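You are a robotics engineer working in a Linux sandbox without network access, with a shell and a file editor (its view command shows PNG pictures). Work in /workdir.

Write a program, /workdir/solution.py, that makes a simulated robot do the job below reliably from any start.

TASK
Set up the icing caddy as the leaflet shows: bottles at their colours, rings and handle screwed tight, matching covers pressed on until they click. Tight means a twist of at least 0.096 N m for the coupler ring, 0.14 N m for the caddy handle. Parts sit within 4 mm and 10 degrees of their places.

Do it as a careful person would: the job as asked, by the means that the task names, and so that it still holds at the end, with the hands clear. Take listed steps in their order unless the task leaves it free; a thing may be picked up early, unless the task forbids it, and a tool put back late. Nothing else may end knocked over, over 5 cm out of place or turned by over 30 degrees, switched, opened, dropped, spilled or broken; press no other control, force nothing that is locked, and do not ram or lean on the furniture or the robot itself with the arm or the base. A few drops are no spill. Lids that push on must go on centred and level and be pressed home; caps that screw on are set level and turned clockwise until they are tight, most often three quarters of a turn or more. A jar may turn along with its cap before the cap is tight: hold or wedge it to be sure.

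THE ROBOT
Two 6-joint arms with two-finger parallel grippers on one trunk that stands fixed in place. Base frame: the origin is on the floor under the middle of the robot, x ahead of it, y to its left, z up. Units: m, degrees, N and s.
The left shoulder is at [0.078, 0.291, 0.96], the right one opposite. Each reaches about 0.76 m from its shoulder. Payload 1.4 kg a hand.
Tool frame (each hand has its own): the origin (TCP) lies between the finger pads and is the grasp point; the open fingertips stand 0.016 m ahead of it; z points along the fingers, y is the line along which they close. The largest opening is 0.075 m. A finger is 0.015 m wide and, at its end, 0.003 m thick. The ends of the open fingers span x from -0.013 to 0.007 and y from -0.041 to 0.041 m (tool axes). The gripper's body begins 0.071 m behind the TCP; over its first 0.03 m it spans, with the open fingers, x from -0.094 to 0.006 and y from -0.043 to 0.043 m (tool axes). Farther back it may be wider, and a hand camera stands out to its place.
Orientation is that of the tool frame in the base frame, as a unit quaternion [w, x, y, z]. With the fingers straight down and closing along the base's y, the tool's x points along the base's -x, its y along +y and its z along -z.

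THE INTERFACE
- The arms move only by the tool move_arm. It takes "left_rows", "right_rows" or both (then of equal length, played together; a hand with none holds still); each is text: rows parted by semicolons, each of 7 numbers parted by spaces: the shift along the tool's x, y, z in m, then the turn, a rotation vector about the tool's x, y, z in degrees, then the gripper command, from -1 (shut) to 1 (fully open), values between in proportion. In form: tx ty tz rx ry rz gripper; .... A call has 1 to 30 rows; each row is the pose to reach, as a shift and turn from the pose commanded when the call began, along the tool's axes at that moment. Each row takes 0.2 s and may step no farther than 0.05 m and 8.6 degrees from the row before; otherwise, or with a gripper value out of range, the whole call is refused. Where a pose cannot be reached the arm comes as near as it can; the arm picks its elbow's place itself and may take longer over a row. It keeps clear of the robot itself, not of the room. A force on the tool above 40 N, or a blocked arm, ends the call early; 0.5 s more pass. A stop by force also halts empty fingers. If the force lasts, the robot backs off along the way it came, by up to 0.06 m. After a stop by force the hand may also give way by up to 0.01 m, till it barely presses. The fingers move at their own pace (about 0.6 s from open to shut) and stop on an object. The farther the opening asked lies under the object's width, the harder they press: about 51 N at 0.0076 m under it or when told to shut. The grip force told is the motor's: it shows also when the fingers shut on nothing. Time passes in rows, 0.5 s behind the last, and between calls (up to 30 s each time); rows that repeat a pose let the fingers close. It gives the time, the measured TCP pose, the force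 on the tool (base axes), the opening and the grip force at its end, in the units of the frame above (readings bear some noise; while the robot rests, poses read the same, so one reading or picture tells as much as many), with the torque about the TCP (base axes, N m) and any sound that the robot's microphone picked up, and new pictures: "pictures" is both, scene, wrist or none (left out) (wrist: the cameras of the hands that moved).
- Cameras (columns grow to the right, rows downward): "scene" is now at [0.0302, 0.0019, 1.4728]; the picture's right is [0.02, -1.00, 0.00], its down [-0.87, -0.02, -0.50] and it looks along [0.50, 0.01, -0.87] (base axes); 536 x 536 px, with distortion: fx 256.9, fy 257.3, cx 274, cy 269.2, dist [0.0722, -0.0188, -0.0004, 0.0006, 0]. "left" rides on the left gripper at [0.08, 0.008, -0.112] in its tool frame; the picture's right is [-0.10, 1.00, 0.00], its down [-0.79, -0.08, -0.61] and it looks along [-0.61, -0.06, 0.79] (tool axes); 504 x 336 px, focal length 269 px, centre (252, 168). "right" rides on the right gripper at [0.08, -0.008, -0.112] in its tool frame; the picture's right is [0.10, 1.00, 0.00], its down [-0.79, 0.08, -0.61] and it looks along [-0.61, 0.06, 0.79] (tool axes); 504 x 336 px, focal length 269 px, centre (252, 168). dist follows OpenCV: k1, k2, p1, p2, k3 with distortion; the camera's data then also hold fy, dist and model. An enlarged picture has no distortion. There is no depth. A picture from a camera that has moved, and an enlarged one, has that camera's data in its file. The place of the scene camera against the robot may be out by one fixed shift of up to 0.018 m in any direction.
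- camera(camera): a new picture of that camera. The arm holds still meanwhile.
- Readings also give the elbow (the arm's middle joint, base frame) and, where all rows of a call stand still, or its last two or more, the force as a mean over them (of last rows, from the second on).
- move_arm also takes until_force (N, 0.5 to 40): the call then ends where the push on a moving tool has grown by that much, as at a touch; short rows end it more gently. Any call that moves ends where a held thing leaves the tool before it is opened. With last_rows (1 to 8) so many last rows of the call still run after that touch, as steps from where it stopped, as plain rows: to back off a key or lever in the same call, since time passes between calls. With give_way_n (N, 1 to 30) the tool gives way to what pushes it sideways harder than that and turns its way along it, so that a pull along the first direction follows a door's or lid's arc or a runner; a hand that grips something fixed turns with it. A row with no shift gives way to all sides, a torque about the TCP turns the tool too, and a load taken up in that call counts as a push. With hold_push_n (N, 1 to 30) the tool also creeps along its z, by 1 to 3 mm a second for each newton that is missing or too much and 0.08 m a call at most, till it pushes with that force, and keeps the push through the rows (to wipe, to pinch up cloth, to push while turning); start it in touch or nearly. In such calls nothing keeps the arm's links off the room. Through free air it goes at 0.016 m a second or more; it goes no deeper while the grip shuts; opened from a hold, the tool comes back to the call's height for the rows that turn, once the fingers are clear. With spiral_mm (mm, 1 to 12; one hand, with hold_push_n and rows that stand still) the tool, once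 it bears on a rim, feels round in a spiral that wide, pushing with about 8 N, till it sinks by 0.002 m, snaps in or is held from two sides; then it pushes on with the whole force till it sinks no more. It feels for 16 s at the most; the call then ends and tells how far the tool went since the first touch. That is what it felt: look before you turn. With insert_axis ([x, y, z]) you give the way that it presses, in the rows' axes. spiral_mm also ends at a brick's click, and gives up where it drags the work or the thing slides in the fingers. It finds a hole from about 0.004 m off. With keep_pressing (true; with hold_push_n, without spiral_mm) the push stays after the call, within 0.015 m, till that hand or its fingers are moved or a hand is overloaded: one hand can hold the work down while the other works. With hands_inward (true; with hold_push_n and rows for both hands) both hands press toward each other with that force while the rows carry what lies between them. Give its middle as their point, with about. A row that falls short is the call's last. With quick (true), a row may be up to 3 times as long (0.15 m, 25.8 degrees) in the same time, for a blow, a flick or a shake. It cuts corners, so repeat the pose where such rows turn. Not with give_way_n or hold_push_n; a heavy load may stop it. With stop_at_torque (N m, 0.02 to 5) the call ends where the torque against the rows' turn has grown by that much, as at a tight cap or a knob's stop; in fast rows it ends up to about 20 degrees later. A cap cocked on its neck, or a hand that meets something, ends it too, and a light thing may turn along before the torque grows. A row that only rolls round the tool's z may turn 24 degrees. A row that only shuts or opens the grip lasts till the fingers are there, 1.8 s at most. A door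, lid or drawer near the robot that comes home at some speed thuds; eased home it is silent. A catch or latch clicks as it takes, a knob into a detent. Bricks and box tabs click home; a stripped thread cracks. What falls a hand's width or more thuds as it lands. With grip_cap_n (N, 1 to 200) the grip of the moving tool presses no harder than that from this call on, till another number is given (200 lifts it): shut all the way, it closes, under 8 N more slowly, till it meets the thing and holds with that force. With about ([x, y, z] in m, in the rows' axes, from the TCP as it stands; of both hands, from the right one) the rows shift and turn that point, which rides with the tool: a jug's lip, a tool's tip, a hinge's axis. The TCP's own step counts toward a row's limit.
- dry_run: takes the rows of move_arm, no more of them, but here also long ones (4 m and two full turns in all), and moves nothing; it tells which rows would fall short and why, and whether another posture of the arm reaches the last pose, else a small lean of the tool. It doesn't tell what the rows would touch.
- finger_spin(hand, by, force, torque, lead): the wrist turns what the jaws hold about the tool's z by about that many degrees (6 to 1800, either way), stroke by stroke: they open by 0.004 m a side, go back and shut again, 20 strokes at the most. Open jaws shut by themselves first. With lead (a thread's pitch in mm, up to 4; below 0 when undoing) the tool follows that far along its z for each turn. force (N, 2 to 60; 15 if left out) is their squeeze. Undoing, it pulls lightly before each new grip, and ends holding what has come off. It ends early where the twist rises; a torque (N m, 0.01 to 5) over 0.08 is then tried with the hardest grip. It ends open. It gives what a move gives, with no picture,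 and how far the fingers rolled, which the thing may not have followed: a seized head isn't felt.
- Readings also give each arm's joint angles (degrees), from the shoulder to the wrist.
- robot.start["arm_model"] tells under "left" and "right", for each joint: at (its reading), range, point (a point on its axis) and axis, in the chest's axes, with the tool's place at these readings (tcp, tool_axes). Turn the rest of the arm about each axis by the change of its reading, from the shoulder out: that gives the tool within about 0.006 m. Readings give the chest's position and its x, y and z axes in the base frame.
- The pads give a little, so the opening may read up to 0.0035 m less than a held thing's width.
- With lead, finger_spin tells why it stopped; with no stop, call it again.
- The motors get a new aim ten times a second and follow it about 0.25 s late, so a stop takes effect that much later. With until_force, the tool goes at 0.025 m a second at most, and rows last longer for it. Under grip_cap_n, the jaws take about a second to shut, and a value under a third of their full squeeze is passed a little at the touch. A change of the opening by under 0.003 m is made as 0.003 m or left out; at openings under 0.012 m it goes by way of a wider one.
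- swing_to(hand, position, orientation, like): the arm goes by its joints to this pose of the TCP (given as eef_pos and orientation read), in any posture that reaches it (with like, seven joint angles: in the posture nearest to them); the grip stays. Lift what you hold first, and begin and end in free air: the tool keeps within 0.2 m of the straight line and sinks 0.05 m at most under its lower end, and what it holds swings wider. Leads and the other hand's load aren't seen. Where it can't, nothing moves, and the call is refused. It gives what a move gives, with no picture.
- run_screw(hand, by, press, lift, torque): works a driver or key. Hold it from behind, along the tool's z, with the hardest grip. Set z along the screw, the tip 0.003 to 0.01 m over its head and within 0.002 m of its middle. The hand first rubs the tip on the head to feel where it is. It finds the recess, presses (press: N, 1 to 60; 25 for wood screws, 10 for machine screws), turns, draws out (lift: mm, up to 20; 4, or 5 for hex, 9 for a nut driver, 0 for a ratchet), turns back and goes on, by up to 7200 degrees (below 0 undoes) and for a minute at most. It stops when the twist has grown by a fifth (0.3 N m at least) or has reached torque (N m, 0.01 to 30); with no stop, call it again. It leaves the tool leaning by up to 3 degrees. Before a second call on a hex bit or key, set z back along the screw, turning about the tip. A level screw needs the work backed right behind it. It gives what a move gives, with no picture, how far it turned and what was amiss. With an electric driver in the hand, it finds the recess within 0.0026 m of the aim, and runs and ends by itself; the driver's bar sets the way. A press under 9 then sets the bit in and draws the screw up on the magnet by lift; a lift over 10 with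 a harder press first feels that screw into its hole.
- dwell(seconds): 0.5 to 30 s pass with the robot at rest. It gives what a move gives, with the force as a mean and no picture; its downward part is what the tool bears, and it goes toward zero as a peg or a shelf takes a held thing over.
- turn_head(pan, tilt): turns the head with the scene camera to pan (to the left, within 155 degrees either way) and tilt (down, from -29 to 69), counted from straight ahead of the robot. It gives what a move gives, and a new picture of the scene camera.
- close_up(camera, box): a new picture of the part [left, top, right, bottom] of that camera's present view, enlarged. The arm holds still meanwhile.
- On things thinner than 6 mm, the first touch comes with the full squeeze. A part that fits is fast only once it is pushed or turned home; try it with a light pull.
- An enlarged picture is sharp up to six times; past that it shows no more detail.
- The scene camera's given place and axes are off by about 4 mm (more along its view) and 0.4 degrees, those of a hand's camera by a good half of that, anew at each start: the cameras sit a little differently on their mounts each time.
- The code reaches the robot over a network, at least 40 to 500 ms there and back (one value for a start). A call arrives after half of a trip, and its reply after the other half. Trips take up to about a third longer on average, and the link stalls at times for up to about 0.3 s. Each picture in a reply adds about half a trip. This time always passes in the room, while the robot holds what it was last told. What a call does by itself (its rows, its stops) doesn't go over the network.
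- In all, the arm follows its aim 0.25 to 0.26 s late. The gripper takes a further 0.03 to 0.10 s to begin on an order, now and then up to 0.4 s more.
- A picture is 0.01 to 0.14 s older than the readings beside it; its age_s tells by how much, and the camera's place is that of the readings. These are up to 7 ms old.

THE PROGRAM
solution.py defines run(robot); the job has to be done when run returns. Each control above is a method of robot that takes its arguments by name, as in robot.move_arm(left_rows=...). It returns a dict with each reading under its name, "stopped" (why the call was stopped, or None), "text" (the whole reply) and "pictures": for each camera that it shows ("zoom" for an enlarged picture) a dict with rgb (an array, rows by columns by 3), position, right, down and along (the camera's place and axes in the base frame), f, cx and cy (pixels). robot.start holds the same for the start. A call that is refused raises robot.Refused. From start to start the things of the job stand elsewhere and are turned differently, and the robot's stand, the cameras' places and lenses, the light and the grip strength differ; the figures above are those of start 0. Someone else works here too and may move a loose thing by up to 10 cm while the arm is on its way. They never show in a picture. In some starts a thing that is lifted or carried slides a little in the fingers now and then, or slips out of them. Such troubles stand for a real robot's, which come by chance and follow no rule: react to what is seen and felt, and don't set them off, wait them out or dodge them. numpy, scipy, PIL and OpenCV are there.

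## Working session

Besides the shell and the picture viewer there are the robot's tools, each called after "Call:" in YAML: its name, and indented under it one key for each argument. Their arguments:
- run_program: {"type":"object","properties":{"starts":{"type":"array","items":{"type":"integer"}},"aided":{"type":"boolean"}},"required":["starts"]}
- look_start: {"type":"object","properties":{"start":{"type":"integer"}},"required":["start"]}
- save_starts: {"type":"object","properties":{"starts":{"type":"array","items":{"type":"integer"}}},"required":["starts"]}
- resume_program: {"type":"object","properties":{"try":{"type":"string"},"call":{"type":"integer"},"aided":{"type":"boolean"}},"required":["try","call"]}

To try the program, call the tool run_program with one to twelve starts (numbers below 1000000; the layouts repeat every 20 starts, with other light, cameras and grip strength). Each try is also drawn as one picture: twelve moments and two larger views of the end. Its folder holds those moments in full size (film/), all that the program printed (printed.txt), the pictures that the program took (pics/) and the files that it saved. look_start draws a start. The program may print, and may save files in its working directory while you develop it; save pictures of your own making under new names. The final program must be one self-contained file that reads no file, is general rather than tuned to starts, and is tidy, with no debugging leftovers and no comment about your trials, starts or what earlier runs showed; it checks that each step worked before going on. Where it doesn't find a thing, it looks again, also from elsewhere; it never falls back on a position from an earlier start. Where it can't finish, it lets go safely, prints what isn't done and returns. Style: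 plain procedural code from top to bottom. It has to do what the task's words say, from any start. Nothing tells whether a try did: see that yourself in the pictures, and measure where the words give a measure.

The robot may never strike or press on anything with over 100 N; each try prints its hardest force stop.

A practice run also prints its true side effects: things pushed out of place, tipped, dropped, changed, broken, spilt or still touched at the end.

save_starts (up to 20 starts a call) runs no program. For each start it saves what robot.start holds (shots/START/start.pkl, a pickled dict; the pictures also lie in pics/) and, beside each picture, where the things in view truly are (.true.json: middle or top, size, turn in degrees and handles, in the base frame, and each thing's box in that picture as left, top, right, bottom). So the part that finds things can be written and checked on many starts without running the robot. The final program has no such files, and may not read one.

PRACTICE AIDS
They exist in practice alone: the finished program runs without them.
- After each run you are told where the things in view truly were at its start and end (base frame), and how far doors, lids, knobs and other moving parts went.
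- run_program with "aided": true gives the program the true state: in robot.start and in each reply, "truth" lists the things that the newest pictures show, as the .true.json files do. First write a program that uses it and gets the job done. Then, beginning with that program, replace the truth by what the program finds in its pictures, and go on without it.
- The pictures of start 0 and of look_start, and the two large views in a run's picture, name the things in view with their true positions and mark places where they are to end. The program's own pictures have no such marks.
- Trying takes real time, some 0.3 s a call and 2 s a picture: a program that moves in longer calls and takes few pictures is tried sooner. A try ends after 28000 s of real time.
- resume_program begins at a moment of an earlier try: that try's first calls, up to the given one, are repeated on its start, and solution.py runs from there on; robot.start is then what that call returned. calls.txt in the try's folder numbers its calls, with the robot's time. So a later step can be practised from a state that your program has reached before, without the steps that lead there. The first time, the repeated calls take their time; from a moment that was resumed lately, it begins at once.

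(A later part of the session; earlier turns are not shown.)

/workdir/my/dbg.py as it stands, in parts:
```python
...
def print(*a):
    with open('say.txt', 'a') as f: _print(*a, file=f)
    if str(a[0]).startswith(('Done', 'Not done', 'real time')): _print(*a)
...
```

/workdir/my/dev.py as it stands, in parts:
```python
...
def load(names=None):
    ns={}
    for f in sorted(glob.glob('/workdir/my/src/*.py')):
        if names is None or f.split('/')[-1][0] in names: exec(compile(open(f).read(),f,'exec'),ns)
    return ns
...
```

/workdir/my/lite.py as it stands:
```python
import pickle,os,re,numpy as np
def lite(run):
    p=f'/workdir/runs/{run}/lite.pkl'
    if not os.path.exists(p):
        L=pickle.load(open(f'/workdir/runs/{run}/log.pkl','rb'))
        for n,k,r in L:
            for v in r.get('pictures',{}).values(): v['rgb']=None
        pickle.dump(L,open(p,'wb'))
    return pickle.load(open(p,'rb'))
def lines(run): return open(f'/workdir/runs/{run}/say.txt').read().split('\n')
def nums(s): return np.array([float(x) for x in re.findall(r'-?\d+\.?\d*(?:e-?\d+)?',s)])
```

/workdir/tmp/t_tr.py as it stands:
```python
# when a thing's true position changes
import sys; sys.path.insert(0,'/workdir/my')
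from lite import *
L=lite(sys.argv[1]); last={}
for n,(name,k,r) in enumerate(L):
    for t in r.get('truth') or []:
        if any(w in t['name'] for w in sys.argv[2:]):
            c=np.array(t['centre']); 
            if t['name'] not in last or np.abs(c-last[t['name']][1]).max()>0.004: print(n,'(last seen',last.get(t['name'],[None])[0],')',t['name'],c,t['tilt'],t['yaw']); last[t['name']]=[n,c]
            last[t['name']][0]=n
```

```bash
cd /workdir && head -c 29000 my/src/j_hand.py
```

```text
# ---------------------------------------------------------------- taking and putting

GRIP_FORCE = 35


def set_fingers(arm, opening, force=GRIP_FORCE):
    arm.opening = opening
    send(arm, arm.aim[None], grip_cap_n=force)


def opening_for(tools, width, part):
    """The opening with most room on both sides of the fingers."""
    openings = np.minimum(width + np.array([20, 16, 12, 9, 6]) * MM, 75 * MM)
    things = everything(part)
    rooms = [min(hand_room(tools, opening, things, floor=False).min() + 1 * MM, (opening - width) / 2) for opening in openings]
    return openings[np.argmax(np.round(rooms, 3))]


def sight_part(arm, part):
    """Looks at a part with the hand camera. Gives its pose as this hand finds it."""
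    shape, others = part.shape, screens(part)
    picture = hand_look(arm, apply(part.pose, shape.middle), shape.size + 20 * MM)
    frames = [part.pose] + best_scans(picture, shape, [part.pose], 12 * MM, 1, others=others)
    prior = rest_doubt(part, part.pose, 3) + doubt([0, 0, 2], 0)
    found = max((fit([picture], shape, part.pose, prior, 4 * MM, others, start=frame) for frame in frames),
                key=lambda one: one.support)
    note(picture, [(part.shape, found.pose)], "part")
    say("  part", name(part), round(found.support, 2), found.count, (found.pivot - apply(part.pose, part.shape.middle)) / MM, turn_vector(found.pose[:3, :3] @ part.pose[:3, :3].T) / DEG)
    if found.count < 20:
        raise Trouble(f"the {name(part)} is hidden from the hand's camera")
    if found.support < 0.42:
        state.misses.append((part.kind, apply(part.pose, shape.middle)))
        part.pose, part.perched = part.pose if part.seat else None, False
        raise Trouble(f"the {name(part)} is not where it was")
    if part.kind in TWO_FACED and not part.seat:
        other = fit([picture], shape, flipped(part, found.pose), prior, 4 * MM, others)
        if other.support > found.support + 0.05:
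            part.pose = other.pose
            raise Trouble(f"the {name(part)} lies the other way round")
    return found.pose


def off_ground(tool, opening, margin):
    """The tool's pose, raised where the hand would come nearer to the ground than the margin."""
    skin = apply(tool, hand_skin(opening))
    return shifted(tool, UP * max((ground(skin) - skin[:, 2]).max() + margin, 0))


def approach(arm, part, tool, grip, play=0):
    """Brings the open fingers round the part, after a close look at it. Gives the part's pose."""
    set_fingers(arm, opening_for(line(backed(tool, grip.back), tool, 20 * MM), grip.width + play, part))
    travel(arm, joints_for(arm, backed(tool, grip.back))[0])
    frame = sight_part(arm, part)
    rise = (apply(frame, part.shape.middle) - apply(part.pose, part.shape.middle))[2]
    tool = off_ground(frame @ inverse(part.pose) @ tool, arm.opening, rise + 1.5 * MM)
    arm.retreat = backed(tool, grip.back)
    reach(arm, tool, 1.5 * MM)
    return frame


def squeeze(arm, part, width, force=GRIP_FORCE):
    set_fingers(arm, 0, force)
    say("  width", round(arm.width / MM, 1), round(width / MM, 1))
    if not -5 < (arm.width - width) / MM < (4 if part.kind == "tip" else 2):
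        raise Trouble(f"the fingers did not get the {name(part)}")


def centred(shape, grip):
    """The part's pose in the tool's frame, once the fingers have pushed it into the middle between them."""
    by_ends = abs(grip[1, 2]) > 0.7
    across = grip[:3, :3] @ unit(grip[1, :3] * ([0, 0, 1] if by_ends else [1, 1, 0]))
    point = apply(grip, shape.middle if by_ends else UP * np.clip(inverse(grip)[2, 3], 0, shape.height))
    return shifted(turned(grip, between(across, np.array([0, 1, 0])), point), [0, -point[1], 0])


def take(arm, part, tool, grip, play=0):
    frame = approach(arm, part, tool, grip, play)
    lie = centred(part.shape, inverse(tool_of(arm)) @ frame)
    squeeze(arm, part, grip.width)
    arm.held, arm.hold, arm.grip, arm.retreat, part.perched, state.clicks = part, grip, lie, None, False, 0


def pick(part, leg):
    take(leg.arm, part, leg.pick, leg.grip, leg.play)
    leg.arm.retreat = shifted(tool_of(leg.arm), LIFT)
    withdraw(leg.arm, fade=False)


def shove(part):
    """Pushes a part that no grip reaches along the ground with the fingertips."""
    arm, stance, tool, push = best_shove(part)
    part.shoves.append(unit(push))
    park(other_than(arm))
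    approach(arm, part, tool, stance)
    glide(arm, shifted(tool_of(arm), push), 4 * MM, fade=False)
    part.pose, part.perched, arm.retreat = pushed(part, 0.7 * push), False, backed(tool_of(arm), stance.back)
    withdraw(arm)


def held_pose(arm):
    return tool_of(arm) @ arm.grip


def slides(picture, shape, frame, tool):
    """The likeliest poses of a part that may have slid or turned between the fingers."""
    field = edge_field(picture, 0.8 * MM * picture.f / norm(tool[:3, 3] - picture.pose[:3, 3]))
    shifts = np.mgrid[-36:37:2, 0:1, -36:37:2].reshape(3, -1).T * MM
    ranked = []
    for angle in np.arange(-60, 61, 4) * DEG:
        start = turned(frame, tool[:3, 1] * angle, tool[:3, 3])
        local, _, normals = visible_edges(picture, shape, start, [])
        ways = shifts @ tool[:3, :3].T
        ways = ways[gaps(tool[:3, 3] + 6 * MM * tool[:3, 2] - ways[None], [thing("", shape, start)], False)[0] < 6 * MM]
        if len(local) > 12 and len(ways):
            pixels = project(picture, apply(start, local) + ways[:, None])
            scores = ((sample(field, pixels) * doubled(normals)).sum(2) * inside(picture, pixels)).sum(1)
            ranked += [(scores[k] / (len(local) + 5), shifted(start, ways[k])) for k in np.argsort(-scores)[:8]]
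    chosen = []
    for _, start in sorted(ranked, key=lambda one: -one[0]):
        if all(norm(apply(start, shape.corners) - apply(other, shape.corners)).max() > 7 * MM for other in chosen):
            chosen.append(start)
    return chosen[:10]


def sight_held(arm, picture):
    """Measures how the part lies in the fingers: it can slide and turn between them, but hardly sideways."""
    part, tool, others, expected = arm.held, tool_of(arm), screens(), held_pose(arm)
    prior = doubt([2, 0.7, 2], [0.7, 2, 0.7], tool[:3, :3])

    def refine(start, reach, slack=1):
        return fit([picture], part.shape, start, slack * prior, reach, others, tool[:3, 3])

    def distances(frame):
        return np.sort(norm(apply(frame, [0 * UP, part.shape.height * UP]) - picture.pose[:3, 3]))

    def merit(one):
        """A change of distance is believed less readily: a glossy rim makes a part look narrower than it is."""
        change = abs(distances(one.pose) - distances(expected)).max()
        return one.support - min(0.015 * change / MM, 0.11) + 0.03 * (one is found)

    found = refine(expected, 4 * MM)
    if found.support < 0.7:
        starts = [expected] + [flipped(part, expected)] * (part.kind in TWO_FACED)
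        starts = [start for frame in starts for start in slides(picture, part.shape, frame, tool)]
        found = max([found] + [refine(refine(start, 3 * MM, 4).pose, 2 * MM) for start in starts], key=merit)
    change = inverse(tool) @ found.pose @ inverse(arm.grip)
    say("  held", round(found.support, 2), found.count, 1, change[:3, 3] / MM, turn_vector(change[:3, :3]) / DEG)
    if found.support > 0.4:
        arm.grip = inverse(tool) @ found.pose
    return found.support


def aligned(frame, goal, square):
    """The goal, spun about its axis to come nearest to the frame; a square part only by quarter turns."""
    near = turn(between(frame[:3, 2], goal[:3, 2])) @ frame[:3, :3]
    spin = turn_vector(goal[:3, :3].T @ near)[2]
    return goal @ pose(axes=turn(UP * (np.round(spin / (np.pi / 2)) * np.pi / 2 if square else spin)))


def let_go(arm):
    """Opens the fingers, at first only a little so that a round part cannot roll off, and draws them out."""
    part, tool, width = arm.held, tool_of(arm), arm.width + 1 * MM
    part.pose = held_pose(arm)
    way = line(tool, backed(tool, arm.hold.back), 20 * MM)
    arm.held, arm.retreat = None, way[-1]
    if tilt_of(part.pose) > 45 * DEG:
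        set_fingers(arm, width + 4 * MM)
        state.robot.dwell(seconds=2)
    set_fingers(arm, opening_for(way, width, part))
    withdraw(arm)


def withdraw(arm, **options):
    """Takes the hand out the way it came, as far as the arm can follow."""
    way = line(tool_of(arm), arm.retreat, 6 * MM)
    arm.retreat, arm.push = None, np.zeros(3)
    within = np.cumprod(joints_for(arm, shifted(way, arm.trim))[1] > -2 * DEG) > 0
    if within.any():
        trace(arm, way[within], **options)


def put_down(arm, tool, frame):
    """Puts the held part on the ground, to be taken anew with another grip."""
    part = arm.held
    travel(arm, joints_for(arm, shifted(tool, LIFT))[0])
    picture = hand_look(arm, apply(held_pose(arm), part.shape.middle), part.shape.size + 15 * MM)
    sight_held(arm, picture)
    note(picture, [(part.shape, held_pose(arm))], "held")
    tool = settle(part.shape, aligned(held_pose(arm), frame, arm.hold.flat)) @ inverse(arm.grip)
    tool = off_ground(tool, arm.width, 0)
    with contextlib.suppress(Hindered):
        reach(arm, shifted(tool, UP * 6 * MM), 2 * MM)
        glide(arm, tool, 2 * MM, push=-UP * 0.8)
    say("  put", (tool_of(arm) - tool)[:3, 3] / MM)
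    let_go(arm)
    part.pose = settle(part.shape, part.pose)


# ---------------------------------------------------------------- fitting a part

# Where a part is tried, from the place seen: along the camera's line of sight, which is the less sure, and across.
NUDGES = np.array([[0, 0], [-1.8, 0], [2, 0], [0, 1.3], [0, -1.3], [-3.3, 0], [3.6, 0]])


def joined(things):
    """Several things as one shape, in the world frame."""
    edges = [np.column_stack([apply(one.pose, one.shape.edges[:, :3]),
                              (one.shape.edges[:, 3:12].reshape(-1, 3) @ one.pose[:3, :3].T).reshape(-1, 9),
                              one.shape.edges[:, 12]]) for one in things]
    return Record(edges=np.vstack(edges), hulls=hulls_of(things))


def find_seat(picture, seat, part, frame):
    """The seat's pose in a picture, by what it is made of; the part at the frame hides some of that."""
    mouth = apply(seat.pose, UP * seat.depth)
    others = screens(part, *seat.base) + placed(part.shape.hulls, frame)
    found = fit([picture], joined(seat.base), np.eye(4), doubt(2, 0.4), 3.5 * MM, others, mouth)
    note(picture, [(part.shape, frame), (joined(seat.base), found.pose)], "seat")
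    say("  seat", round(found.support, 2), found.count, (found.pivot - mouth) / MM)
    return shifted(seat.pose, found.pivot - mouth if found.support > 0.3 else np.zeros(3))


def sight_seat(arm, seat):
    """Sees the held part and its seat in one picture. Gives the pose that the part is to reach."""
    part, mouth = arm.held, apply(seat.pose, UP * seat.depth)
    between_both = (held_pose(arm)[:3, 3] + mouth) / 2 + UP * min(part.shape.height, 0.06) / 4
    picture = hand_look(arm, between_both, seat.view)
    sight_held(arm, picture)
    return aligned(held_pose(arm), find_seat(picture, seat, part, held_pose(arm)), arm.hold.flat)


def lower(arm, goal, height, force=0):
    """Takes the held part straight to a height over its goal. Gives the height that it has reached."""
    glide(arm, shifted(goal, UP * height) @ inverse(arm.grip), 2 * MM, push=-UP * force)
    say("  lower", round(height / MM, 1), force, (held_pose(arm) - goal)[:3, 3] / MM)
    return held_pose(arm)[2, 3] - goal[2, 3]


def insert(arm, tool, seat):
    """Sets the held part on its seat, by sight first and then by feel. Gives its pose there."""
    away = unit((seat.pose[:3, 3] - apply(tool, CAMERA_PLACE)) * [1, 1, 0])
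    # The brush's dark foot cannot be made out in front of its dark hole, so it is looked at a little beyond.
    aside = away * 16 * MM * (arm.held.kind == "brush")
    hover = seat.depth + 5 * MM
    travel(arm, joints_for(arm, shifted(tool, UP * seat.lift + aside))[0])
    for nudge in (seat.play * NUDGES - [0.7 * MM, 0]) @ [away, np.cross(UP, away)]:
        for offset in (aside, 0):
            goal = shifted(sight_seat(arm, seat), nudge)
            if hand_room((goal @ inverse(arm.grip))[None], arm.width + 4 * MM, everything())[0] < -2 * MM:
                raise Trouble(f"the {name(arm.held)} lies badly in the fingers")
            reach(arm, shifted(goal, UP * hover + offset) @ inverse(arm.grip))
        entered = lower(arm, goal, seat.depth - 6 * MM) < seat.depth - 2.5 * MM
        if entered and any(abs(lower(arm, goal, 0, force)) < 3 * seat.play for force in (1.5, 4)):
            return goal
        lower(arm, goal, hover)
        if aside.any():
            lower(arm, shifted(goal, aside), hover)
    raise Trouble(f"the {name(arm.held)} does not go on its seat")


def foot_offset(arm, height):
    """How far the held handle's foot is from the stud's axis, by the head camera, if it is at that height."""
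    shape, frame = arm.held.shape, held_pose(arm)
    picture = head_look(state.caddy.pose[:3, 3] + UP * 30 * MM, 0.06)
    track_caddy(picture, placed(shape.hulls, frame))
    stud, others, frame[2, 3] = state.caddy.pose[:3, 3], screens(), height
    fits = [fit([picture], shape, frame, doubt([8, 8, 0.05], 0.7), 3 * MM, others, frame[:3, 3], start)
            for start in [frame] + best_scans(picture, shape, [frame], 15 * MM, 1, others=others)]
    found = max(fits, key=lambda one: one.support)
    note(picture, [(shape, found.pose)], "foot")
    say("  foot", round(found.support, 2), found.count, (found.pivot - stud) / MM, (found.pivot - frame[:3, 3]) / MM, between(UP, found.pose[:3, 2]) / DEG)
    if found.support < 0.35:
        raise Trouble("the handle's foot cannot be seen")
    return (found.pivot - stud) * [1, 1, 0]


def mount(arm, tool, seat):
    """Puts the handle over the stud. When it lands on the stud's top instead, the aim is set right by that miss."""
    travel(arm, joints_for(arm, shifted(tool, UP * seat.lift))[0])
    floor, jitter = seat.pose[2, 3], np.random.default_rng(0)
    for attempt in range(21):
        if attempt % 7 == 0:
            sight_held(arm, hand_look(arm, apply(tool_of(arm), arm.grip[:3, 3] / 3), seat.view))
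            goal = aligned(held_pose(arm), seat.pose, False)
            reach(arm, shifted(goal, UP * (seat.depth + 12 * MM)) @ inverse(arm.grip))
            foot = held_pose(arm)[:3, 3]
            goal = shifted(goal, (foot - goal[:3, 3]) * [1, 1, 0] - foot_offset(arm, foot[2]))
        lower(arm, goal, seat.depth + 6 * MM)
        sunk = lower(arm, goal, seat.depth - 2 * MM, 0.6) < seat.depth - 3 * MM
        if sunk:
            lower(arm, goal, 0, 2)
        miss = foot_offset(arm, floor if sunk else floor + seat.depth)
        if sunk and norm(miss) < 3 * MM:
            return goal
        caught = lower(arm, goal, seat.depth + 6 * MM) < seat.depth - 3 * MM
        if caught:
            lower(arm, goal, 0, 1)
            return goal
        scatter = jitter.normal(0, 0.1 * MM * (attempt % 7), 3) * [1, 1, 0]
        goal = shifted(goal, scatter - 0.65 * miss / max(norm(miss) / (6 * MM), 1))
    raise Trouble("the handle does not go on the stud")


def set_on(arm, tool, seat):
    """Brings the held part on its seat. If that fails, the way back is straight up till the part is clear."""
    try:
        return (mount if arm.held.kind == "handle" else insert)(arm, tool, seat)
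    except Trouble:
        if arm.held:
            lowest = apply(held_pose(arm), arm.held.shape.corners)[:, 2].min()
            arm.retreat = shifted(tool_of(arm), UP * max(seat.pose[2, 3] + seat.lift - lowest, 0))
        raise


def wrist_lever(arm, tools):
    """The lever by which a push downward bends the soft wrist."""
    return norm(jacobian(arm.sign, joints_for(arm, tools)[0])[..., 2, 3:])


def press(arm, goal):
    """Presses the held cover harder and harder, till it clicks or the wrist would bend too far."""
    for force in np.arange(8, min(4.3 / wrist_lever(arm, tool_of(arm)), 33), 3):
        if not state.clicks:
            with contextlib.suppress(Hindered):
                lower(arm, goal, 0, force)
    with contextlib.suppress(Hindered):
        lower(arm, goal, 0, 1)


def press_home(part):
    """Grips a cover that has not clicked anew, with the fingers as steep as may be, and presses again."""
    options = []
    for arm, grip in itertools.product(state.arms, grips_for("cover")):
        costs, tools = (row[0] for row in stances(arm, [grip], part.pose, 5 * MM * UP, everything(part)))
        costs += 60 * wrist_lever(arm, tools) + grip.cost + failures(part, arm, grip) + NEVER * (not grip.fitting)
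        options.append((costs.min(), arm, grip, tools[costs.argmin()]))
    cost, arm, grip, tool = min(options, key=lambda option: option[0])
    if cost >= NEVER:
        raise Trouble(f"there is no room to press the {name(part)}")
    say("PRESS", name(part), arm.side, round(np.arcsin(grip.tool[0, 2]) / DEG), wrist_lever(arm, tool))
    park(other_than(arm))
    part.failed.append((arm.side, grip.tool))
    take(arm, part, tool, grip)
    press(arm, held_pose(arm))
    let_go(arm)
    check_seated(arm, part, part.seat)


def sits(picture, part, seat):
    """Whether the picture shows the part upright on its seat. Gives also the part's pose, if it is seen."""
    expected = aligned(part.pose, find_seat(picture, seat, part, part.pose), False)
    fits = [fit([picture], part.shape, expected, doubt(2, 3), 4 * MM, screens(part), start=start)
            for start in (expected, part.pose)]
    found = max(fits, key=lambda one: one.support)
    offset = found.pivot - apply(expected, part.shape.middle)
    note(picture, [(part.shape, found.pose)], "sits")
    say("  sits", picture.camera, round(found.support, 2), found.count, offset / MM, round(tilt_of(found.pose) / DEG, 1))
    if found.support < 0.47:
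        return False, None
    return norm(offset) < 3.5 * MM and tilt_of(found.pose) < 8 * DEG, found.pose


def book(part, seat):
    part.failed = part.failed if part.seat else []
    part.seat, part.pose, part.perched = seat, seat.pose, False
    part.fast = state.clicks > 0 if part.kind == "cover" else not seat.thread


def check_seated(arm, part, seat):
    """Books the part as seated if either camera shows it so; else it counts as loose again."""
    middle, half = apply(part.pose, part.shape.middle), part.shape.size + 25 * MM
    good, frame = sits(hand_look(arm, middle, half), part, seat)
    if not good:
        park(arm)
        good = sits(head_look(middle, half), part, seat)[0]
    if not good:
        part.seat, part.pose, part.perched = None, frame, frame is not None
        raise Trouble(f"the {name(part)} does not sit in its place")
    book(part, seat)


def confirm(part):
    """Checks that a part which only rests on its seat is still there."""
    middle, seat = apply(part.pose, part.shape.middle), part.seat
    if not sits(head_look(middle, 0.06), part, seat)[0]:
        arm = state.arms[int(middle[1] < 0)]
        travel(arm, views_of(arm, middle, 1)[0])
        check_seated(arm, part, seat)
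        park(arm)


# ---------------------------------------------------------------- screwing

def spun(frame, spin):
    return frame @ pose(axes=turn(UP * spin))


def orbit(arm, frame, tool, start, end, sink=0, **options):
    """Carries the tool, given in the frame, round that frame's axis from one spin to another."""
    share = np.linspace(0, 1, int(abs(end - start) / (7 * DEG)) + 2)[1:, None]
    trace(arm, frame @ pose(-UP * sink * share, turn(UP * (start + share * (end - start)))) @ tool, **options)


def best_stroke(part):
    """The arm and the grip with the longest stroke round the part, and the spins at which it begins and ends."""
    grips = [grip for grip in grips_for(part.kind) if grip.fitting and grip.cost < 1.3 and grip.tool[0, 2] > -0.01]
    spans = np.array([free_turns(arm, grips, part, part.pose) for arm in state.arms])
    costs = np.array([[[grip.cost + failures(part, arm, grip)] for grip in grips] for arm in state.arms])
    merits = np.where(spans > 0, np.minimum(spans, 200 * DEG) - 30 * DEG * costs, -NEVER)
    if merits.max() <= -NEVER:
        raise Trouble(f"there is no room to turn the {name(part)}")
    side, index, spin = np.unravel_index(merits.argmax(), spans.shape)
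    first = spin * 2 * np.pi / len(SPINS)
    return state.arms[side], grips[index], first, first - spans[side, index, spin]


def stroke(arm, frame, tool, start, end, thread, push):
    """Turns clockwise in short pieces, till the twist rises or the fingers slide off. Gives the spin reached."""
    spins = np.linspace(start, end, int((start - end) / (13.9 * DEG)) + 2)
    lead = thread.pitch / (2 * np.pi)
    for before, after in zip(spins, spins[1:]):
        orbit(arm, shifted(frame, UP * lead * (before - start)), tool, before, after, lead * (before - after),
              push=-UP * push, fade=False)
        astray = (tool_of(arm) - spun(frame, after) @ tool)[:2, 3]
        say("   twist", round(after / DEG), arm.torque[2], astray / MM)
        if arm.torque[2] > thread.twist or norm(astray) > 6 * MM:
            break
    return after


def sight_height(arm, part, frame):
    """Where the screwed part is, as this hand finds it, and how high it still is over its tight place."""
    picture = hand_look(arm, apply(frame, UP * max(part.shape.height - 30 * MM, 0)), 45 * MM)
    home = shifted(part.seat.pose, -UP * part.seat.thread.length)
    if part.kind == "ring":
        home = shifted(find_seat(picture, part.seat, part, frame), -UP * part.seat.thread.length)
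    found = fit([picture], part.shape, frame, doubt([1, 1, 3], 0.3), 4 * MM, screens(part))
    note(picture, [(part.shape, found.pose)], "height")
    say("  height", round(found.support, 2), found.count, (found.pose - frame)[:3, 3] / MM, round((found.pose - home)[2, 3] / MM, 1))
    if found.support > 0.4:
        frame = shifted(frame, UP * (found.pose - frame)[2, 3])
    return frame, (frame - home)[2, 3]


def screw(part):
    """Turns the part on its thread till two strokes have met the twist of a tight part at the thread's end."""
    thread = part.seat.thread
    arm, grip, first, last = best_stroke(part)
    say("SCREW", name(part), arm.side, round(np.arcsin(grip.tool[0, 2]) / DEG), round((first - last) / DEG))
    park(other_than(arm))
    part.failed.append((arm.side, grip.tool))
    spin, swept = (first + last) / 2, 0
    frame = approach(arm, part, spun(part.pose, spin) @ grip.tool, grip)
    opening = min(arm.opening, grip.width + 14 * MM)
    for _ in range(int(2 * (thread.length / thread.pitch + 1) * 2 * np.pi / max(first - last, 45 * DEG))):
        squeeze(arm, part, grip.width, thread.squeeze)
        arm.retreat = None
        starting = swept < np.pi and len(part.failed) == 1
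        reached = stroke(arm, frame, grip.tool, spin, last, thread, 1.5 * starting)
        rose, swept = arm.torque[2] > thread.twist, swept + spin - reached
        if starting:
            glide(arm, tool_of(arm))
        frame = shifted(frame, UP * thread.pitch * (reached - spin) / (2 * np.pi))
        set_fingers(arm, opening)
        spin = (first + last) / 2 if reached > last + 20 * DEG or rose else first
        orbit(arm, frame, grip.tool, reached, spin)
        arm.retreat = backed(tool_of(arm), grip.back)
        frame, height = sight_height(arm, part, frame)
        part.pose = shifted(part.seat.pose, UP * np.clip(height - thread.length, -thread.length, 0))
        part.rises += rose and height < thread.slack
        tell(part)
        if part.rises >= 2:
            part.pose, part.fast = shifted(part.seat.pose, -UP * thread.length), True
            break
    withdraw(arm)
    if not part.fast:
        raise Trouble(f"the {name(part)} is not tight yet")
```

```bash
cd /workdir && tail -c +29001 my/src/j_hand.py; cat my/src/k_job.py
```

```text
# ---------------------------------------------------------------- the job

# In mm: how high a part's foot is over the caddy's top when it is set on, how deep it goes in or over,
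# from how high it is brought, half of what a picture of it takes in, and its play on the seat.
SEATS = {"brush": (-24.5, 24.5, 38, 70, 1.7), "bottle": (-24.5, 24.5, 38, 90, 2.2), "tip": (75.8, 10.4, 25, 40, 1),
         "ring": (73.7, 40, 54, 45, 1), "cover": (82, 31.7, 46, 50, 1), "handle": (4.2, 10, 131, 100, 1)}
# The squeeze lets the fingers slip well before a thread would strip; the twist is the reading of a tight part.
THREADS = {"ring": Record(length=10 * MM, pitch=3.3 * MM, slack=3 * MM, squeeze=17, twist=0.21),
           "handle": Record(length=4.2 * MM, pitch=1 * MM, slack=4.5 * MM, squeeze=26, twist=0.28)}


def seat_for(kind, colour):
    height, depth, lift, view, play = np.array(SEATS[kind]) * MM
    spot = state.sockets[colour] if colour else BRUSH_HOLE * (kind == "brush")
    stack = [part for part in state.parts if colour and part.seat and part.seat.colour == colour]
    return Record(colour=colour, base=stack or [state.caddy], pose=state.caddy.pose @ pose(spot + UP * height),
                  depth=depth, lift=lift, view=view, play=play, thread=THREADS.get(kind))


def seated(kind, colour):
    return next((part for part in state.parts if part.kind == kind and part.seat and part.seat.colour == colour), None)


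def choose(kind, colour):
    """The loose part of this kind that is easiest to take."""
    parts = [part for part in state.parts if part.kind == kind and part.colour in (None, colour) and not part.seat]
    if all(part.pose is None for part in parts):
        parts[0].pose = look_around(parts[0])
    return min((part for part in parts if part.pose is not None),
               key=lambda part: (not part.perched, part.tries, tilt_of(part.pose) > 0.3, part.pose[0, 3]))


def landed(part, seat):
    """Looks whether a part that left the fingers has fallen on its seat."""
    part.pose = seat.pose
    good, frame = sits(head_look(apply(seat.pose, part.shape.middle), part.shape.size), part, seat)
    part.pose, part.perched = frame, frame is not None
    if good:
        book(part, seat)
    return part.seat is not None


def bring(kind, colour):
    """Takes a part and fits it, or else puts it down so that it can be taken with a better grip."""
    survey()
    if kind == "ring":
        confirm(seated("tip", colour))
    seat, slipped, state.slipped = seat_for(kind, colour), state.slipped, None
    if slipped and slipped.pose is None and landed(slipped, seat):
        return
    part = choose(kind, colour)
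    part.tries += 1
    leg = plan(part, seat)
    if leg is None:
        if kind != "bottle" and any(one.kind == kind and not one.seat and not one.tries for one in state.parts):
            raise Trouble(f"no grip reaches the {name(part)} yet")
        shove(part)
        return
    arm = leg.arm
    park(other_than(arm))
    part.failed.append((arm.side, leg.grip.tool))
    pick(part, leg)
    if leg.last:
        goal = set_on(arm, leg.put, seat)
        if kind == "cover":
            press(arm, goal)
        let_go(arm)
        check_seated(arm, part, seat_for(kind, colour))
        tell(part)
    else:
        put_down(arm, leg.put, leg.frame)
        part.failed.pop()
        part.tries -= 1


def recover():
    """Leaves both hands empty and clear of the work."""
    for arm in state.arms:
        arm.push = np.zeros(3)
        if not arm.held and arm.opening < arm.width:
            set_fingers(arm, min(arm.width + 14 * MM, 75 * MM))
        if arm.retreat is not None:
            withdraw(arm)
        if arm.held:
            put_down(arm, *spare_place(arm))


def attempt(action, *arguments):
    """Runs an action from a clear start. Tells whether it went through."""
    try:
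        recover()
        action(*arguments)
        return True
    except (Trouble, state.robot.Refused, ValueError, IndexError) as trouble:
        print(f"Setback: {trouble}.")
        return False


def insist(action, *arguments):
    return any(attempt(action, *arguments) for _ in range(4))


def finished(step):
    part = seated(*step)
    return part is not None and part.fast


def park_both():
    for arm in state.arms:
        park(arm)


def prepare(robot):
    """Finds the things and learns the arms' errors. Tells whether that worked."""
    state.robot, state.clicks, state.slipped, state.table = robot, 0, None, 0.76
    state.parts, state.misses, state.white = [], [], {}
    state.arms = [make_arm(robot.start, side) for side in SIDES]
    state.caddy, state.tray, state.leaflet, state.holder, state.peg = state.fixtures = [
        thing("caddy", CADDY), thing("tray", TRAY), thing("leaflet", LEAFLET), thing("holder", HOLDER), thing("peg", PEG)]
    state.fixtures.append(thing("stand", STAND, pose((-0.035, 0, 0.91))))
    if not (insist(park_both) and insist(find_caddy) and insist(find_fixtures)):
        return False
    state.parts = [thing(kind, SHAPES[kind], colour=colour) for kind in ("bottle", "cover") for colour in COLOURS]
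    state.parts += [thing(kind, SHAPES[kind]) for kind in ["handle", "brush"] + ["tip"] * 4 + ["ring"] * 4]
    return insist(survey) and all(insist(calibrate, arm) for arm in state.arms)


def steps():
    """The leaflet's steps. Far sockets come first, and of those the one across from where such parts lie."""
    out = [("brush", None)]
    for kind in ("bottle", "tip", "ring", "cover"):
        side = np.sign(sum((part.pose - state.caddy.pose)[1, 3] for part in state.parts
                           if part.kind == kind and part.pose is not None))
        out += [(kind, colour) for colour in sorted(COLOURS, key=lambda one: state.sockets[one] @ [-2, side, 0])]
    return out + [("handle", None)]


def work():
    """Goes through the steps. Within one kind of part, a place that gives trouble waits for the others."""
    tries = dict.fromkeys(steps(), 0)
    while todo := [step for step in tries if not finished(step)]:
        step = min((step for step in todo if step[0] == todo[0][0]), key=lambda step: tries[step] // 5)
        if tries[step] == 20:
            break
        tries[step] += 1
        checkpoint(*step)
        if seated(*step):
            attempt(press_home if step[0] == "cover" else screw, seated(*step))
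        else:
            attempt(bring, *step)
    insist(park_both)
    names = [f"{kind} at {colour}" if colour else kind for kind, colour in todo]
    print("Not done: " + ", ".join(names) if todo else "Done.")


def run(robot):
    if prepare(robot):
        work()
    else:
        print("Not done: nothing is set up, as the caddy could not be found or measured.")
```

```bash
cd /workdir && cp -r my/src my/src_ctx9 && cat tmp/t_h.py my/t_find.py my/t_plan.py tmp/mkfail.py my/t_why.py; cat my/build.sh
```

```text
import sys; sys.path.insert(0,'/workdir/my')
from t_plan import *
run=sys.argv[1]; L=pickle.load(open(f'/workdir/runs/{run}/log.pkl','rb')); ims=[]
for ck,n in zip(sys.argv[2::2],map(int,sys.argv[3::2])):
    restore(run,ck); d=dict(L[n][2]['pictures']['zoom']); d['rgb']=cv2.imdecode(d['rgb'],1)
    pic=make_picture(d,state.head_error@camera_pose(d),'scene',[]); part=[p for p in state.parts if p.kind=='handle'][0]
    f=judge(pic,part,part.pose if part.pose is not None else state.peg.pose); mask=painted(pic,'handle'); sh=part.shape
    body=silhouette(pic,sh.pieces[:1],f.pose); halo=silhouette(pic,sh.pieces,f.pose,7)&~silhouette(pic,sh.pieces,f.pose,3)
    hsv=cv2.cvtColor(pic.rgb/state.white['scene'],cv2.COLOR_RGB2HSV)
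    print(n,'mark',f.mark,'support',f.support,'body',mask[body].mean(),'halo',mask[halo].mean(),f.pose[:3,3]*1e3,'peg',state.peg.pose[:3,3]*1e3,np.degrees(tilt_of(f.pose)),'white',state.white['scene']*255)
    print('  body hsv',np.percentile((hsv[body]+[30,0,0])%360-[30,0,0],[10,50,90],axis=0).T.round(2).tolist(),'halo',np.percentile(hsv[halo],[10,50,90],axis=0).T.round(2).tolist())
    im=d['rgb'][...,::-1].copy(); im2=im.copy(); im2[mask]=(255,0,255)
    for u,v in visible_edges(pic,sh,f.pose,[])[1].astype(int): im2[v,u]=(0,255,0)
    ims+=[im,im2]
cv2.imwrite('/workdir/tmp/m.png',np.hstack(ims))
import sys; sys.path.insert(0,'/workdir/my')
from t_plan import *
import os
def first_survey(run):
    p=f'/workdir/tmp/survey_{run}.pkl'
    if not os.path.exists(p):
        L=pickle.load(open(f'/workdir/runs/{run}/log.pkl','rb'))
        i=[n for n,k,r in L].index('turn_head'); j=next(j for j in range(i,len(L)) if L[j][0]=='move_arm')
        pickle.dump([L[0]]+L[i:j],open(p,'wb'))
    L=pickle.load(open(p,'rb'))
    for n,k,r in L:
        for v in r.get('pictures',{}).values(): v['rgb']=cv2.imdecode(v['rgb'],1)
    return L
def ready(run):
    L=first_survey(run); n=min(int(f[:-4]) for f in os.listdir(f'/workdir/runs/{run}/ck')); restore(run,n)
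    pics=[make_picture(r['pictures']['zoom'],state.head_error@camera_pose(r['pictures']['zoom']),'scene',[]) for n,k,r in L[-6:]]
    return L,pics
if __name__=='__main__':
  for run in sys.argv[2:]:
    L,pics=ready(run); T=truths(L); W=to_world(ns,L); kinds=sys.argv[1].split(',')
    for p in state.parts:
        if p.kind in kinds: p.pose=None
    out=[]; state.parts+=[thing('tip',SHAPES['tip'],None)]*('tip' in kinds)
    for p in state.parts:
        if p.kind not in kinds: continue
        f=search(p,pics)
        if f.mark==0: out.append('none'); continue
        mid=apply(inverse(W),apply(f.pose,p.shape.middle)); t=min((t for t in T if t['name'].endswith(p.kind)),key=lambda t:norm(mid-t['centre']))
        d=norm(mid-t['centre'])*1e3; bad=d>12 or abs(t['tilt']-np.degrees(tilt_of(f.pose)))>25
        out.append(f"{f.mark:.2f}/{np.degrees(tilt_of(f.pose)):.0f}"+(f" BAD({d:.0f}mm,{t['tilt']}, at {mid[:2]*1e3})" if bad else ''))
        if f.mark>FOUND: p.pose=f.pose
    print(run,*out,flush=True)
import sys; sys.path.insert(0,'/workdir/my')
from dev import *
np.set_printoptions(precision=1,suppress=True,linewidth=200)
ns=load(); globals().update({k:v for k,v in ns.items() if not k.startswith('__')})
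def restore(run,n):
    state.__dict__.update(pickle.load(open(f'/workdir/runs/{run}/ck/{n}.pkl','rb')))
    for p in state.parts: p.shape=SHAPES[p.kind]; p.rises=0; p.tries=getattr(p,"tries",0); p.shoves=getattr(p,"shoves",[])
if __name__=='__main__':
    restore(sys.argv[1],sys.argv[2]); kind,colour=sys.argv[3:5]
    part=[p for p in state.parts if p.kind==kind and p.colour==colour][0]
    print(part.pose[:3,3]*1e3,part.pose[:3,2],'leaflet',state.leaflet.pose[:3,3]*1e3,np.degrees(turn_vector(state.leaflet.pose[:3,:3])))
    grips=grips_for(kind)
    for arm in state.arms:
        for label,things in (('free',None),('all',everything(part)),('no leaflet',everything(part,state.leaflet))):
            c,t=stances(arm,grips,part.pose,LIFT,things)
            print(arm.side,label,[(round(g.tool[2,3]*1e3),round(np.degrees(np.arctan2(g.tool[0,2],-g.tool[2,2]))),round(x,1)) for g,x in zip(grips,c.min(1)) if x<NEVER])
import sys; sys.path.insert(0,'/workdir/my')
from t_plan import *
run,n,kind,colour=sys.argv[1:5]
restore(run,n)
for i,p in enumerate(state.parts):
    if p.kind==kind and p.colour in (None,colour) and not p.seat and p.pose is not None:
        pickle.dump(({k:v for k,v in state.__dict__.items()},p,seat_for(kind,colour)),open(f'/workdir/tmp/fail_{run[4:]}_{kind}_{i}.pkl','wb'))
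print('tray',state.tray.pose[:3,3]*1e3,'leaflet',state.leaflet.pose[:3,3]*1e3,np.degrees(turn_vector(state.leaflet.pose[:3,:3])),'table',state.table)
for p in state.parts:
    if not p.seat and p.pose is not None: print(name(p),apply(p.pose,p.shape.middle)*1e3,round(np.degrees(tilt_of(p.pose))),round(np.degrees(np.arctan2(p.pose[1,2],p.pose[0,2]))))
import sys; sys.path.insert(0,'/workdir/my')
from t_plan import *
for f in sys.argv[1:]:
    d,part,seat=pickle.load(open(f,'rb')); state.__dict__.update(d); grips=grips_for(part.kind); things=everything(part)
    print(f[9:-4],apply(part.pose,part.shape.middle)*1e3,'axis az',round(np.degrees(np.arctan2(part.pose[1,2],part.pose[0,2]))),'tilt',round(np.degrees(tilt_of(part.pose))),'caddy y',round(state.caddy.pose[1,3]*1e3))
    for arm in state.arms:
        c,T=stances(arm,grips,part.pose,LIFT,None); call=taking_costs(arm,grips,part.pose,things)[0]; r,k=np.nonzero(c<NEVER); rows=[]
        for a,b in zip(r,k):
            g=grips[a]; t=T[a,b]; ways=np.array([t,shifted(t,UP*LIFT),backed(t,g.back)]); q=joints_for(arm,ways)[0]
            rooms={name(o):min(hand_room(ways,g.width+PLAY,[o],False).min(),gaps(wrist_skin(arm.sign,q)+arm.model[18:],[o],False).min()-.008) for o in things}; rooms['self']=arm_room(arm,q,[]).min()
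            w=sorted(rooms,key=rooms.get); rows.append((rooms[w[0]],w[0],rooms[w[1]],w[1],np.degrees(q[0]).round()))
        rows.sort(key=lambda x:-x[0]); print('   ',arm.side,len(rows),'free',(call<NEVER).sum(),round(call.min(),1),[(round(a*1e3),b,round(c*1e3),d,q.astype(int).tolist()) for a,b,c,d,q in rows[:2]])
#!/bin/bash
# build.sh            -> final program; build.sh dbg -> with logging; build.sh x1 -> experiment my/x1.py with logging
cd /workdir
if [ -z "$1" ]; then cat my/src/*.py | grep -vE '^\s*(say|note|tell|checkpoint)\(' | sed -e :a -e '/^\n*$/{$d;N;ba' -e '}' > solution.py
elif [ "$1" = dbg ]; then cat my/src/*.py my/dbg.py > solution.py
else cat my/src/*.py my/$1.py my/dbg.py > solution.py; fi
python3 my/lint.py; wc -l solution.py
```

```bash
cd /workdir && cat tmp/t_map.py tmp/t_sh.py my/t_seq.py my/dbg.py my/resume.py; grep -E "Setback|STOP|EXCEPTION|SHOVE|PRESS|CHECK" runs/031_start35/say.txt | cut -c1-130 | uniq -c | tail -40
```

```text
import sys; sys.path.insert(0,'/workdir/my')
from t_plan import *
d,part,seat=pickle.load(open(sys.argv[1],'rb')); state.__dict__.update(d)
print('tray',state.tray.pose[:3,3]*1e3,'leaflet',state.leaflet.pose[:3,3]*1e3,np.degrees(turn_vector(state.leaflet.pose[:3,:3])))
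for p in state.parts:
    if not p.seat and p.pose is not None: print(name(p),apply(p.pose,p.shape.middle)*1e3,round(np.degrees(tilt_of(p.pose))),round(np.degrees(np.arctan2(p.pose[1,2],p.pose[0,2]))))
grips=grips_for(part.kind)
for label,things in (('all',everything(part)),('fixed',[t for t in everything(part) if t.kind not in SHAPES or t.seat])):
  print(label)
  for dx in (0,-20,-40):
    print(dx,[round(min(99,min(taking_costs(a,grips,shifted(part.pose,np.array([dx,dy,0])*MM),things)[0].min() for a in state.arms))) for dy in (200,150,100,50,25,0,-25,-50,-75,-100,-150)])
  mid=apply(part.pose,part.shape.middle)
  print('turn',[round(min(99,min(taking_costs(a,grips,turned(part.pose,UP*k*DEG,mid),things)[0].min() for a in state.arms))) for k in range(0,360,15)])
import sys; sys.path.insert(0,'/workdir/my')
from t_plan import *
ns['say']=print
for f in sys.argv[1:]:
    d,part,seat=pickle.load(open(f,'rb')); state.__dict__.update(d); t=time.time()
    for p in state.parts: p.shoves=[]
    print(f,apply(part.pose,part.shape.middle)*1e3)
    for k in range(3):
        try:
            if plan(part,seat): break
            arm,st,tool,push=best_shove(part); print('  ',np.degrees(joints_for(arm,tool)[0]),np.degrees(np.arccos(-tool[2,2])),tool[2,1],time.time()-t)
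            part.pose=pushed(part,push-unit(push)*.018)
        except Trouble as e: print(e); break
# plans the whole job offline from a first checkpoint, with ideal execution
import sys; sys.path.insert(0,'/workdir/my')
from t_plan import *
import os
log=[]; ns['say']=lambda *a: log.append(a)
for run in sys.argv[1:]:
    restore(run,min(int(f[:-4]) for f in os.listdir(f'/workdir/runs/{run}/ck'))); out=[]; t=time.time()
    todo=steps()
    for kind,colour in todo:
        legs=[]
        try:
            for _ in range(5):
                part=min((p for p in state.parts if p.kind==kind and p.colour in (None,colour) and not p.seat and p.pose is not None),key=lambda p:(tilt_of(p.pose)>.3,p.pose[0,3]))
                seat=seat_for(kind,colour); leg=plan(part,seat); a=log[-1]; legs.append(f'{a[2][0]}{a[3]}'+(f'({a[4]:.0f})' if a[4]>7 else ''))
                arm=leg.arm; arm.width=leg.grip.width+.012; arm.motors=PARKED-arm.model[:6]
                route(arm,joints_for(arm,backed(leg.pick,leg.grip.back))[0])
                arm.motors=joints_for(arm,shifted(leg.pick,UP*LIFT))[0]-arm.model[:6]; arm.held=part; arm.grip=inverse(leg.pick)@part.pose; arm.width=leg.grip.width
                try: route(arm,joints_for(arm,shifted(leg.put,UP*(seat.lift if leg.last else LIFT)))[0])
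                finally: arm.held=None
                part.pose=leg.frame
                if leg.last: break
            book(part,seat)
            if seat.thread:
                arm,grip,a,b=best_stroke(part); legs.append(f's{np.degrees(a-b):.0f}'); part.pose=shifted(part.pose,-UP*seat.thread.length)
        except (Trouble,ValueError) as e:
            legs.append('FAIL '+str(e)); pickle.dump(({k:v for k,v in state.__dict__.items()},part,seat),open(f'/workdir/tmp/fail_{run[9:]}_{kind}_{colour}.pkl','wb')); book(part,seat)
        out.append(kind[:2]+':'+','.join(legs))
    print(run,round(time.time()-t),*out,flush=True)

# ======== development only
import pickle, time, traceback
np.set_printoptions(precision=2, suppress=True, linewidth=200)
_print = print
def print(*a):
    with open('say.txt', 'a') as f: _print(*a, file=f)
    if str(a[0]).startswith(('Done', 'Not done', 'real time')): _print(*a)
class Logged:
    def __init__(s, robot):
        s.r = robot; s.start = robot.start; s.Refused = robot.Refused; s.log = [('start', {}, s.strip(robot.start))]; s.truth = robot.start.get('truth'); s.last = robot.start; s.waited = 0
    def strip(s, r):
        r = dict(r)
        if 'pictures' in r: r['pictures'] = {k: {**v, 'rgb': cv2.imencode('.png', v['rgb'])[1]} for k, v in r['pictures'].items()}
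        return r
    def __getattr__(s, name):
        def call(**k):
            t = time.time()
            try: r = getattr(s.r, name)(**k)
            except s.Refused as e:
                s.log.append((name, k, {'refused': str(e)})); print('REFUSED', name, e); raise
            s.waited += time.time() - t
            s.log.append((name, k, s.strip(r)))
            if 't' in r: s.last = r
            if r.get('truth') is not None: s.truth = r['truth']
            if r.get('stopped') or any('out of reach' in key for key in r): print(f'  [{len(s.log)-1}] STOP', r.get('stopped'), [key for key in r if 'reach' in key])
            for key in r:
                if 'sound' in key or 'micro' in key or 'heard' in key: print(f'  [{len(s.log)-1}]', key, r[key])
            return r
        return call
def say(*a): print(f'[{len(state.robot.log)-1}]', *a)
_run = run
def run(robot):
    logged = robot if type(robot).__name__ == 'Replay' else Logged(robot); t = time.time()
    try:
        if 'experiment' in globals(): experiment(logged)
        elif resumed(logged): work()
        else: _run(logged)
    except Exception: print(traceback.format_exc()[-1500:])
    finally:
        print('real time', round(time.time() - t), 'robot', round(logged.waited), 'calls', len(logged.log), 'sim', logged.last['t'])
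        if logged is not robot: pickle.dump(logged.log, open('log.pkl', 'wb'))
import base64, os, zlib
RESUMES = None
def checkpoint(*label):
    r = state.robot
    if type(r).__name__ == 'Replay': return
    d = {k: v for k, v in state.__dict__.items() if k != 'robot'}
    os.makedirs('ck', exist_ok=True); n = len(r.log) - 1 + getattr(state, 'offset', 0)
    pickle.dump(d, open(f'ck/{n}.pkl', 'wb')); print(f'=== CHECKPOINT {n}', *label, 't', round(r.last['t']))
def resumed(robot):
    if RESUMES is None or robot.start['t'] < 1: return False
    RESUME = RESUMES[min(RESUMES, key=lambda t: abs(t - robot.start['t']))]
    state.__dict__.update(pickle.loads(zlib.decompress(base64.b64decode(RESUME[1])))); state.robot = robot; state.offset = RESUME[0]
    for p in state.parts: p.shape = SHAPES[p.kind]; p.tries = getattr(p, "tries", 0); p.shoves = getattr(p, "shoves", [])
    return True
def note(picture, items, label):
    im = cv2.resize((np.clip(picture.rgb, 0, 1) ** 0.8 * 255).astype(np.uint8)[..., ::-1], None, fx=1.5, fy=1.5, interpolation=cv2.INTER_CUBIC)
    for (shape, frame), col in zip(items, [(255, 0, 255), (255, 255, 0), (0, 255, 0)]):
        for u, v in (visible_edges(picture, shape, frame, [])[1] * 1.5).astype(int): im[max(v - 1, 0):v + 1, max(u - 1, 0):u + 1] = col
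    os.makedirs('dbg', exist_ok=True); n = len(state.robot.log) - 1
    cv2.imwrite(f'dbg/{n:04d}_{label}.jpg', im)
    pickle.dump((picture.pose, picture.blockers, [f for s, f in items]), open(f'dbg/{n:04d}_{label}.pkl', 'wb'))
def tell(part):
    held = [a for a in state.arms if a.held is part]; mid = apply(held_pose(held[0]) if held else part.pose, part.shape.middle)
    say('   TRUTH', [(t['centre'], t['yaw'], t['tilt']) for t in state.robot.truth or [] if t['name'].endswith(part.kind) and norm(np.array(t['centre']) - mid) < 0.04], 'believed', (mid / MM).round())
_attempt = attempt
def attempt(action, *arguments):
    try: return _attempt(action, *arguments)
    except Exception:
        print('EXCEPTION', traceback.format_exc()[-1200:]); state.crashes = getattr(state, 'crashes', 0) + 1
        if state.crashes > 3: raise
        return False
# resume.py RUN N [RUN N ...] : appends the checkpoints to solution.py (chosen by the robot's time)
import sys,pickle,zlib,base64,re,numpy as np
out={}
for run,n in zip(sys.argv[1::2],map(int,sys.argv[2::2])):
    d=pickle.load(open(f'/workdir/runs/{run}/ck/{n}.pkl','rb'))
    t=int(re.search(rf'CHECKPOINT {n} .* t (\d+)',open(f'/workdir/runs/{run}/say.txt').read())[1])
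    out[t]=(n,base64.b64encode(zlib.compress(pickle.dumps(d))))
open('/workdir/solution.py','a').write(f'\nRESUMES = {out!r}\n')
      1 Setback: no grip reaches the red cover yet.
      1 === CHECKPOINT 1129 cover yellow t 2236
      1 === CHECKPOINT 1163 cover green t 2338
      1 Setback: the green cover lies the other way round.
      1 === CHECKPOINT 1171 cover green t 2351
      1 === CHECKPOINT 1193 cover green t 2411
      1 === CHECKPOINT 1228 cover blue t 2514
      1 Setback: the blue cover lies the other way round.
      1 === CHECKPOINT 1238 cover blue t 2534
      1 === CHECKPOINT 1261 cover blue t 2599
      1 === CHECKPOINT 1294 cover red t 2696
      1 Setback: neither a grip nor a push reaches the red cover.
      1 === CHECKPOINT 1300 cover red t 2704
      1 Setback: neither a grip nor a push reaches the red cover.
      1 === CHECKPOINT 1303 cover red t 2704
      1 Setback: neither a grip nor a push reaches the red cover.
      1 === CHECKPOINT 1306 cover red t 2704
      1 Setback: neither a grip nor a push reaches the red cover.
      1 === CHECKPOINT 1309 cover red t 2704
      1 Setback: neither a grip nor a push reaches the red cover.
      1 === CHECKPOINT 1312 cover red t 2704
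      1 Setback: neither a grip nor a push reaches the red cover.
      1 === CHECKPOINT 1315 cover red t 2704
      1 Setback: neither a grip nor a push reaches the red cover.
      1 === CHECKPOINT 1318 cover red t 2704
      1 Setback: neither a grip nor a push reaches the red cover.
      1 === CHECKPOINT 1321 cover red t 2704
      1 Setback: neither a grip nor a push reaches the red cover.
      1 === CHECKPOINT 1324 cover red t 2704
      1 Setback: neither a grip nor a push reaches the red cover.
      1 === CHECKPOINT 1327 cover red t 2704
      1 Setback: neither a grip nor a push reaches the red cover.
      1 === CHECKPOINT 1330 cover red t 2704
      1 Setback: neither a grip nor a push reaches the red cover.
      1 === CHECKPOINT 1333 cover red t 2704
      1 Setback: neither a grip nor a push reaches the red cover.
      1 === CHECKPOINT 1336 cover red t 2704
      1 Setback: neither a grip nor a push reaches the red cover.
      1 === CHECKPOINT 1339 cover red t 2704
      1 Setback: neither a grip nor a push reaches the red cover.
```

```bash
cd /workdir && python3 tmp/mkfail.py 031_start35 1294 cover red && ls tmp/fail_start35* && python3 my/t_why.py tmp/fail_start35_cover_4.pkl; python3 tmp/t_tr.py 031_start35 "red cover" 2>&1 | tail -8; ls runs/031_start35 runs/031_start35/film
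```

```text
tray [498.9 -13.9 764.9] leaflet [699.1 -17.3 757.3] [ 0.6 29.6 -2. ] table 0.7529198596832257
red cover [ 771.6 -273.3  768.8] 92 77
handle [366.8 241.8 773.6] 81 62
tmp/fail_start35_cover_4.pkl
start35_cover_4 [ 771.6 -273.3  768.8] axis az 77 tilt 92 caddy y -17
    left 0 free 0 1000.0 []
    right 0 free 0 1000.0 []
runs/031_start35:
calls.txt
ck
dbg
film
film.png
lite.pkl
log.pkl
pics
printed.txt
say.txt
solution.py

runs/031_start35/film:
00_0s.png
01_79s.png
02_148s.png
03_253s.png
04_408s.png
05_636s.png
06_974s.png
07_1201s.png
08_1481s.png
09_1830s.png
10_2254s.png
11_2737s.png
```

```bash
cd /workdir && cat my/list.py; ls shots | head -30; python3 - <<'E'
import json,glob
for s in range(20):
    f=glob.glob(f'shots/{s}/pics/*scene*.true.json')
    if not f: print(s,'none'); continue
    d=json.load(open(f[0]))
    T=d if isinstance(d,list) else d.get('things',d)
    print(s,[(t['name'],[round(x,3) for x in t.get('centre',t.get('top'))[:2]],t.get('tilt')) for t in T if t.get('centre',t.get('top'))[0]>0.66])
E
```

```text
import json,glob
for s in range(20):
    seen={}
    for f in glob.glob(f'shots/{s}/pics/*.true.json'):
        for t in json.load(open(f))['things']:
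            seen[(t['name'],tuple(t['centre']))]=t
    print('START',s, len(seen))
    line=[]
    for k in sorted(seen):
        t=seen[k]
        n=t['name'].replace(' icing bottle','B').replace(' tip cover','C').replace('coupler ','').replace('icing ','')
        c=t['centre']
        line.append(f"{n}({c[0]:.3f},{c[1]:.3f},{c[2]:.3f}|y{t['yaw']:.0f}"+(f" T{t['tilt']}" if t['tilt'] else '')+')')
        extra=set(t)-{'name','centre','size','yaw','tilt','foot_top_z','box'}
        if extra: print(t)
    print('  '+' '.join(line))
0
1
10
11
12
13
14
15
16
17
18
19
2
3
4
5
6
7
8
9
0 [('blue tip cover', [0.687, -0.223], 89)]
1 [('yellow icing bottle', [0.685, 0.203], 53), ('icing tip', [0.662, -0.021], 108)]
2 []
3 [('yellow icing bottle', [0.731, 0.248], 90), ('green icing bottle', [0.67, 0.073], 63), ('yellow tip cover', [0.663, -0.096], 90)]
4 []
5 []
6 []
7 [('icing tip', [0.685, -0.211], 108)]
8 [('green icing bottle', [0.693, 0.113], 60)]
9 [('red tip cover', [0.68, -0.223], 89)]
10 [('blue tip cover', [0.681, -0.177], 90)]
11 []
12 [('yellow icing bottle', [0.677, 0.173], 82), ('yellow tip cover', [0.711, -0.218], 90)]
13 []
14 [('red tip cover', [0.696, -0.26], 89)]
15 [('red tip cover', [0.78, -0.277], 90)]
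16 []
17 [('yellow tip cover', [0.699, -0.037], 90)]
18 []
19 []
```

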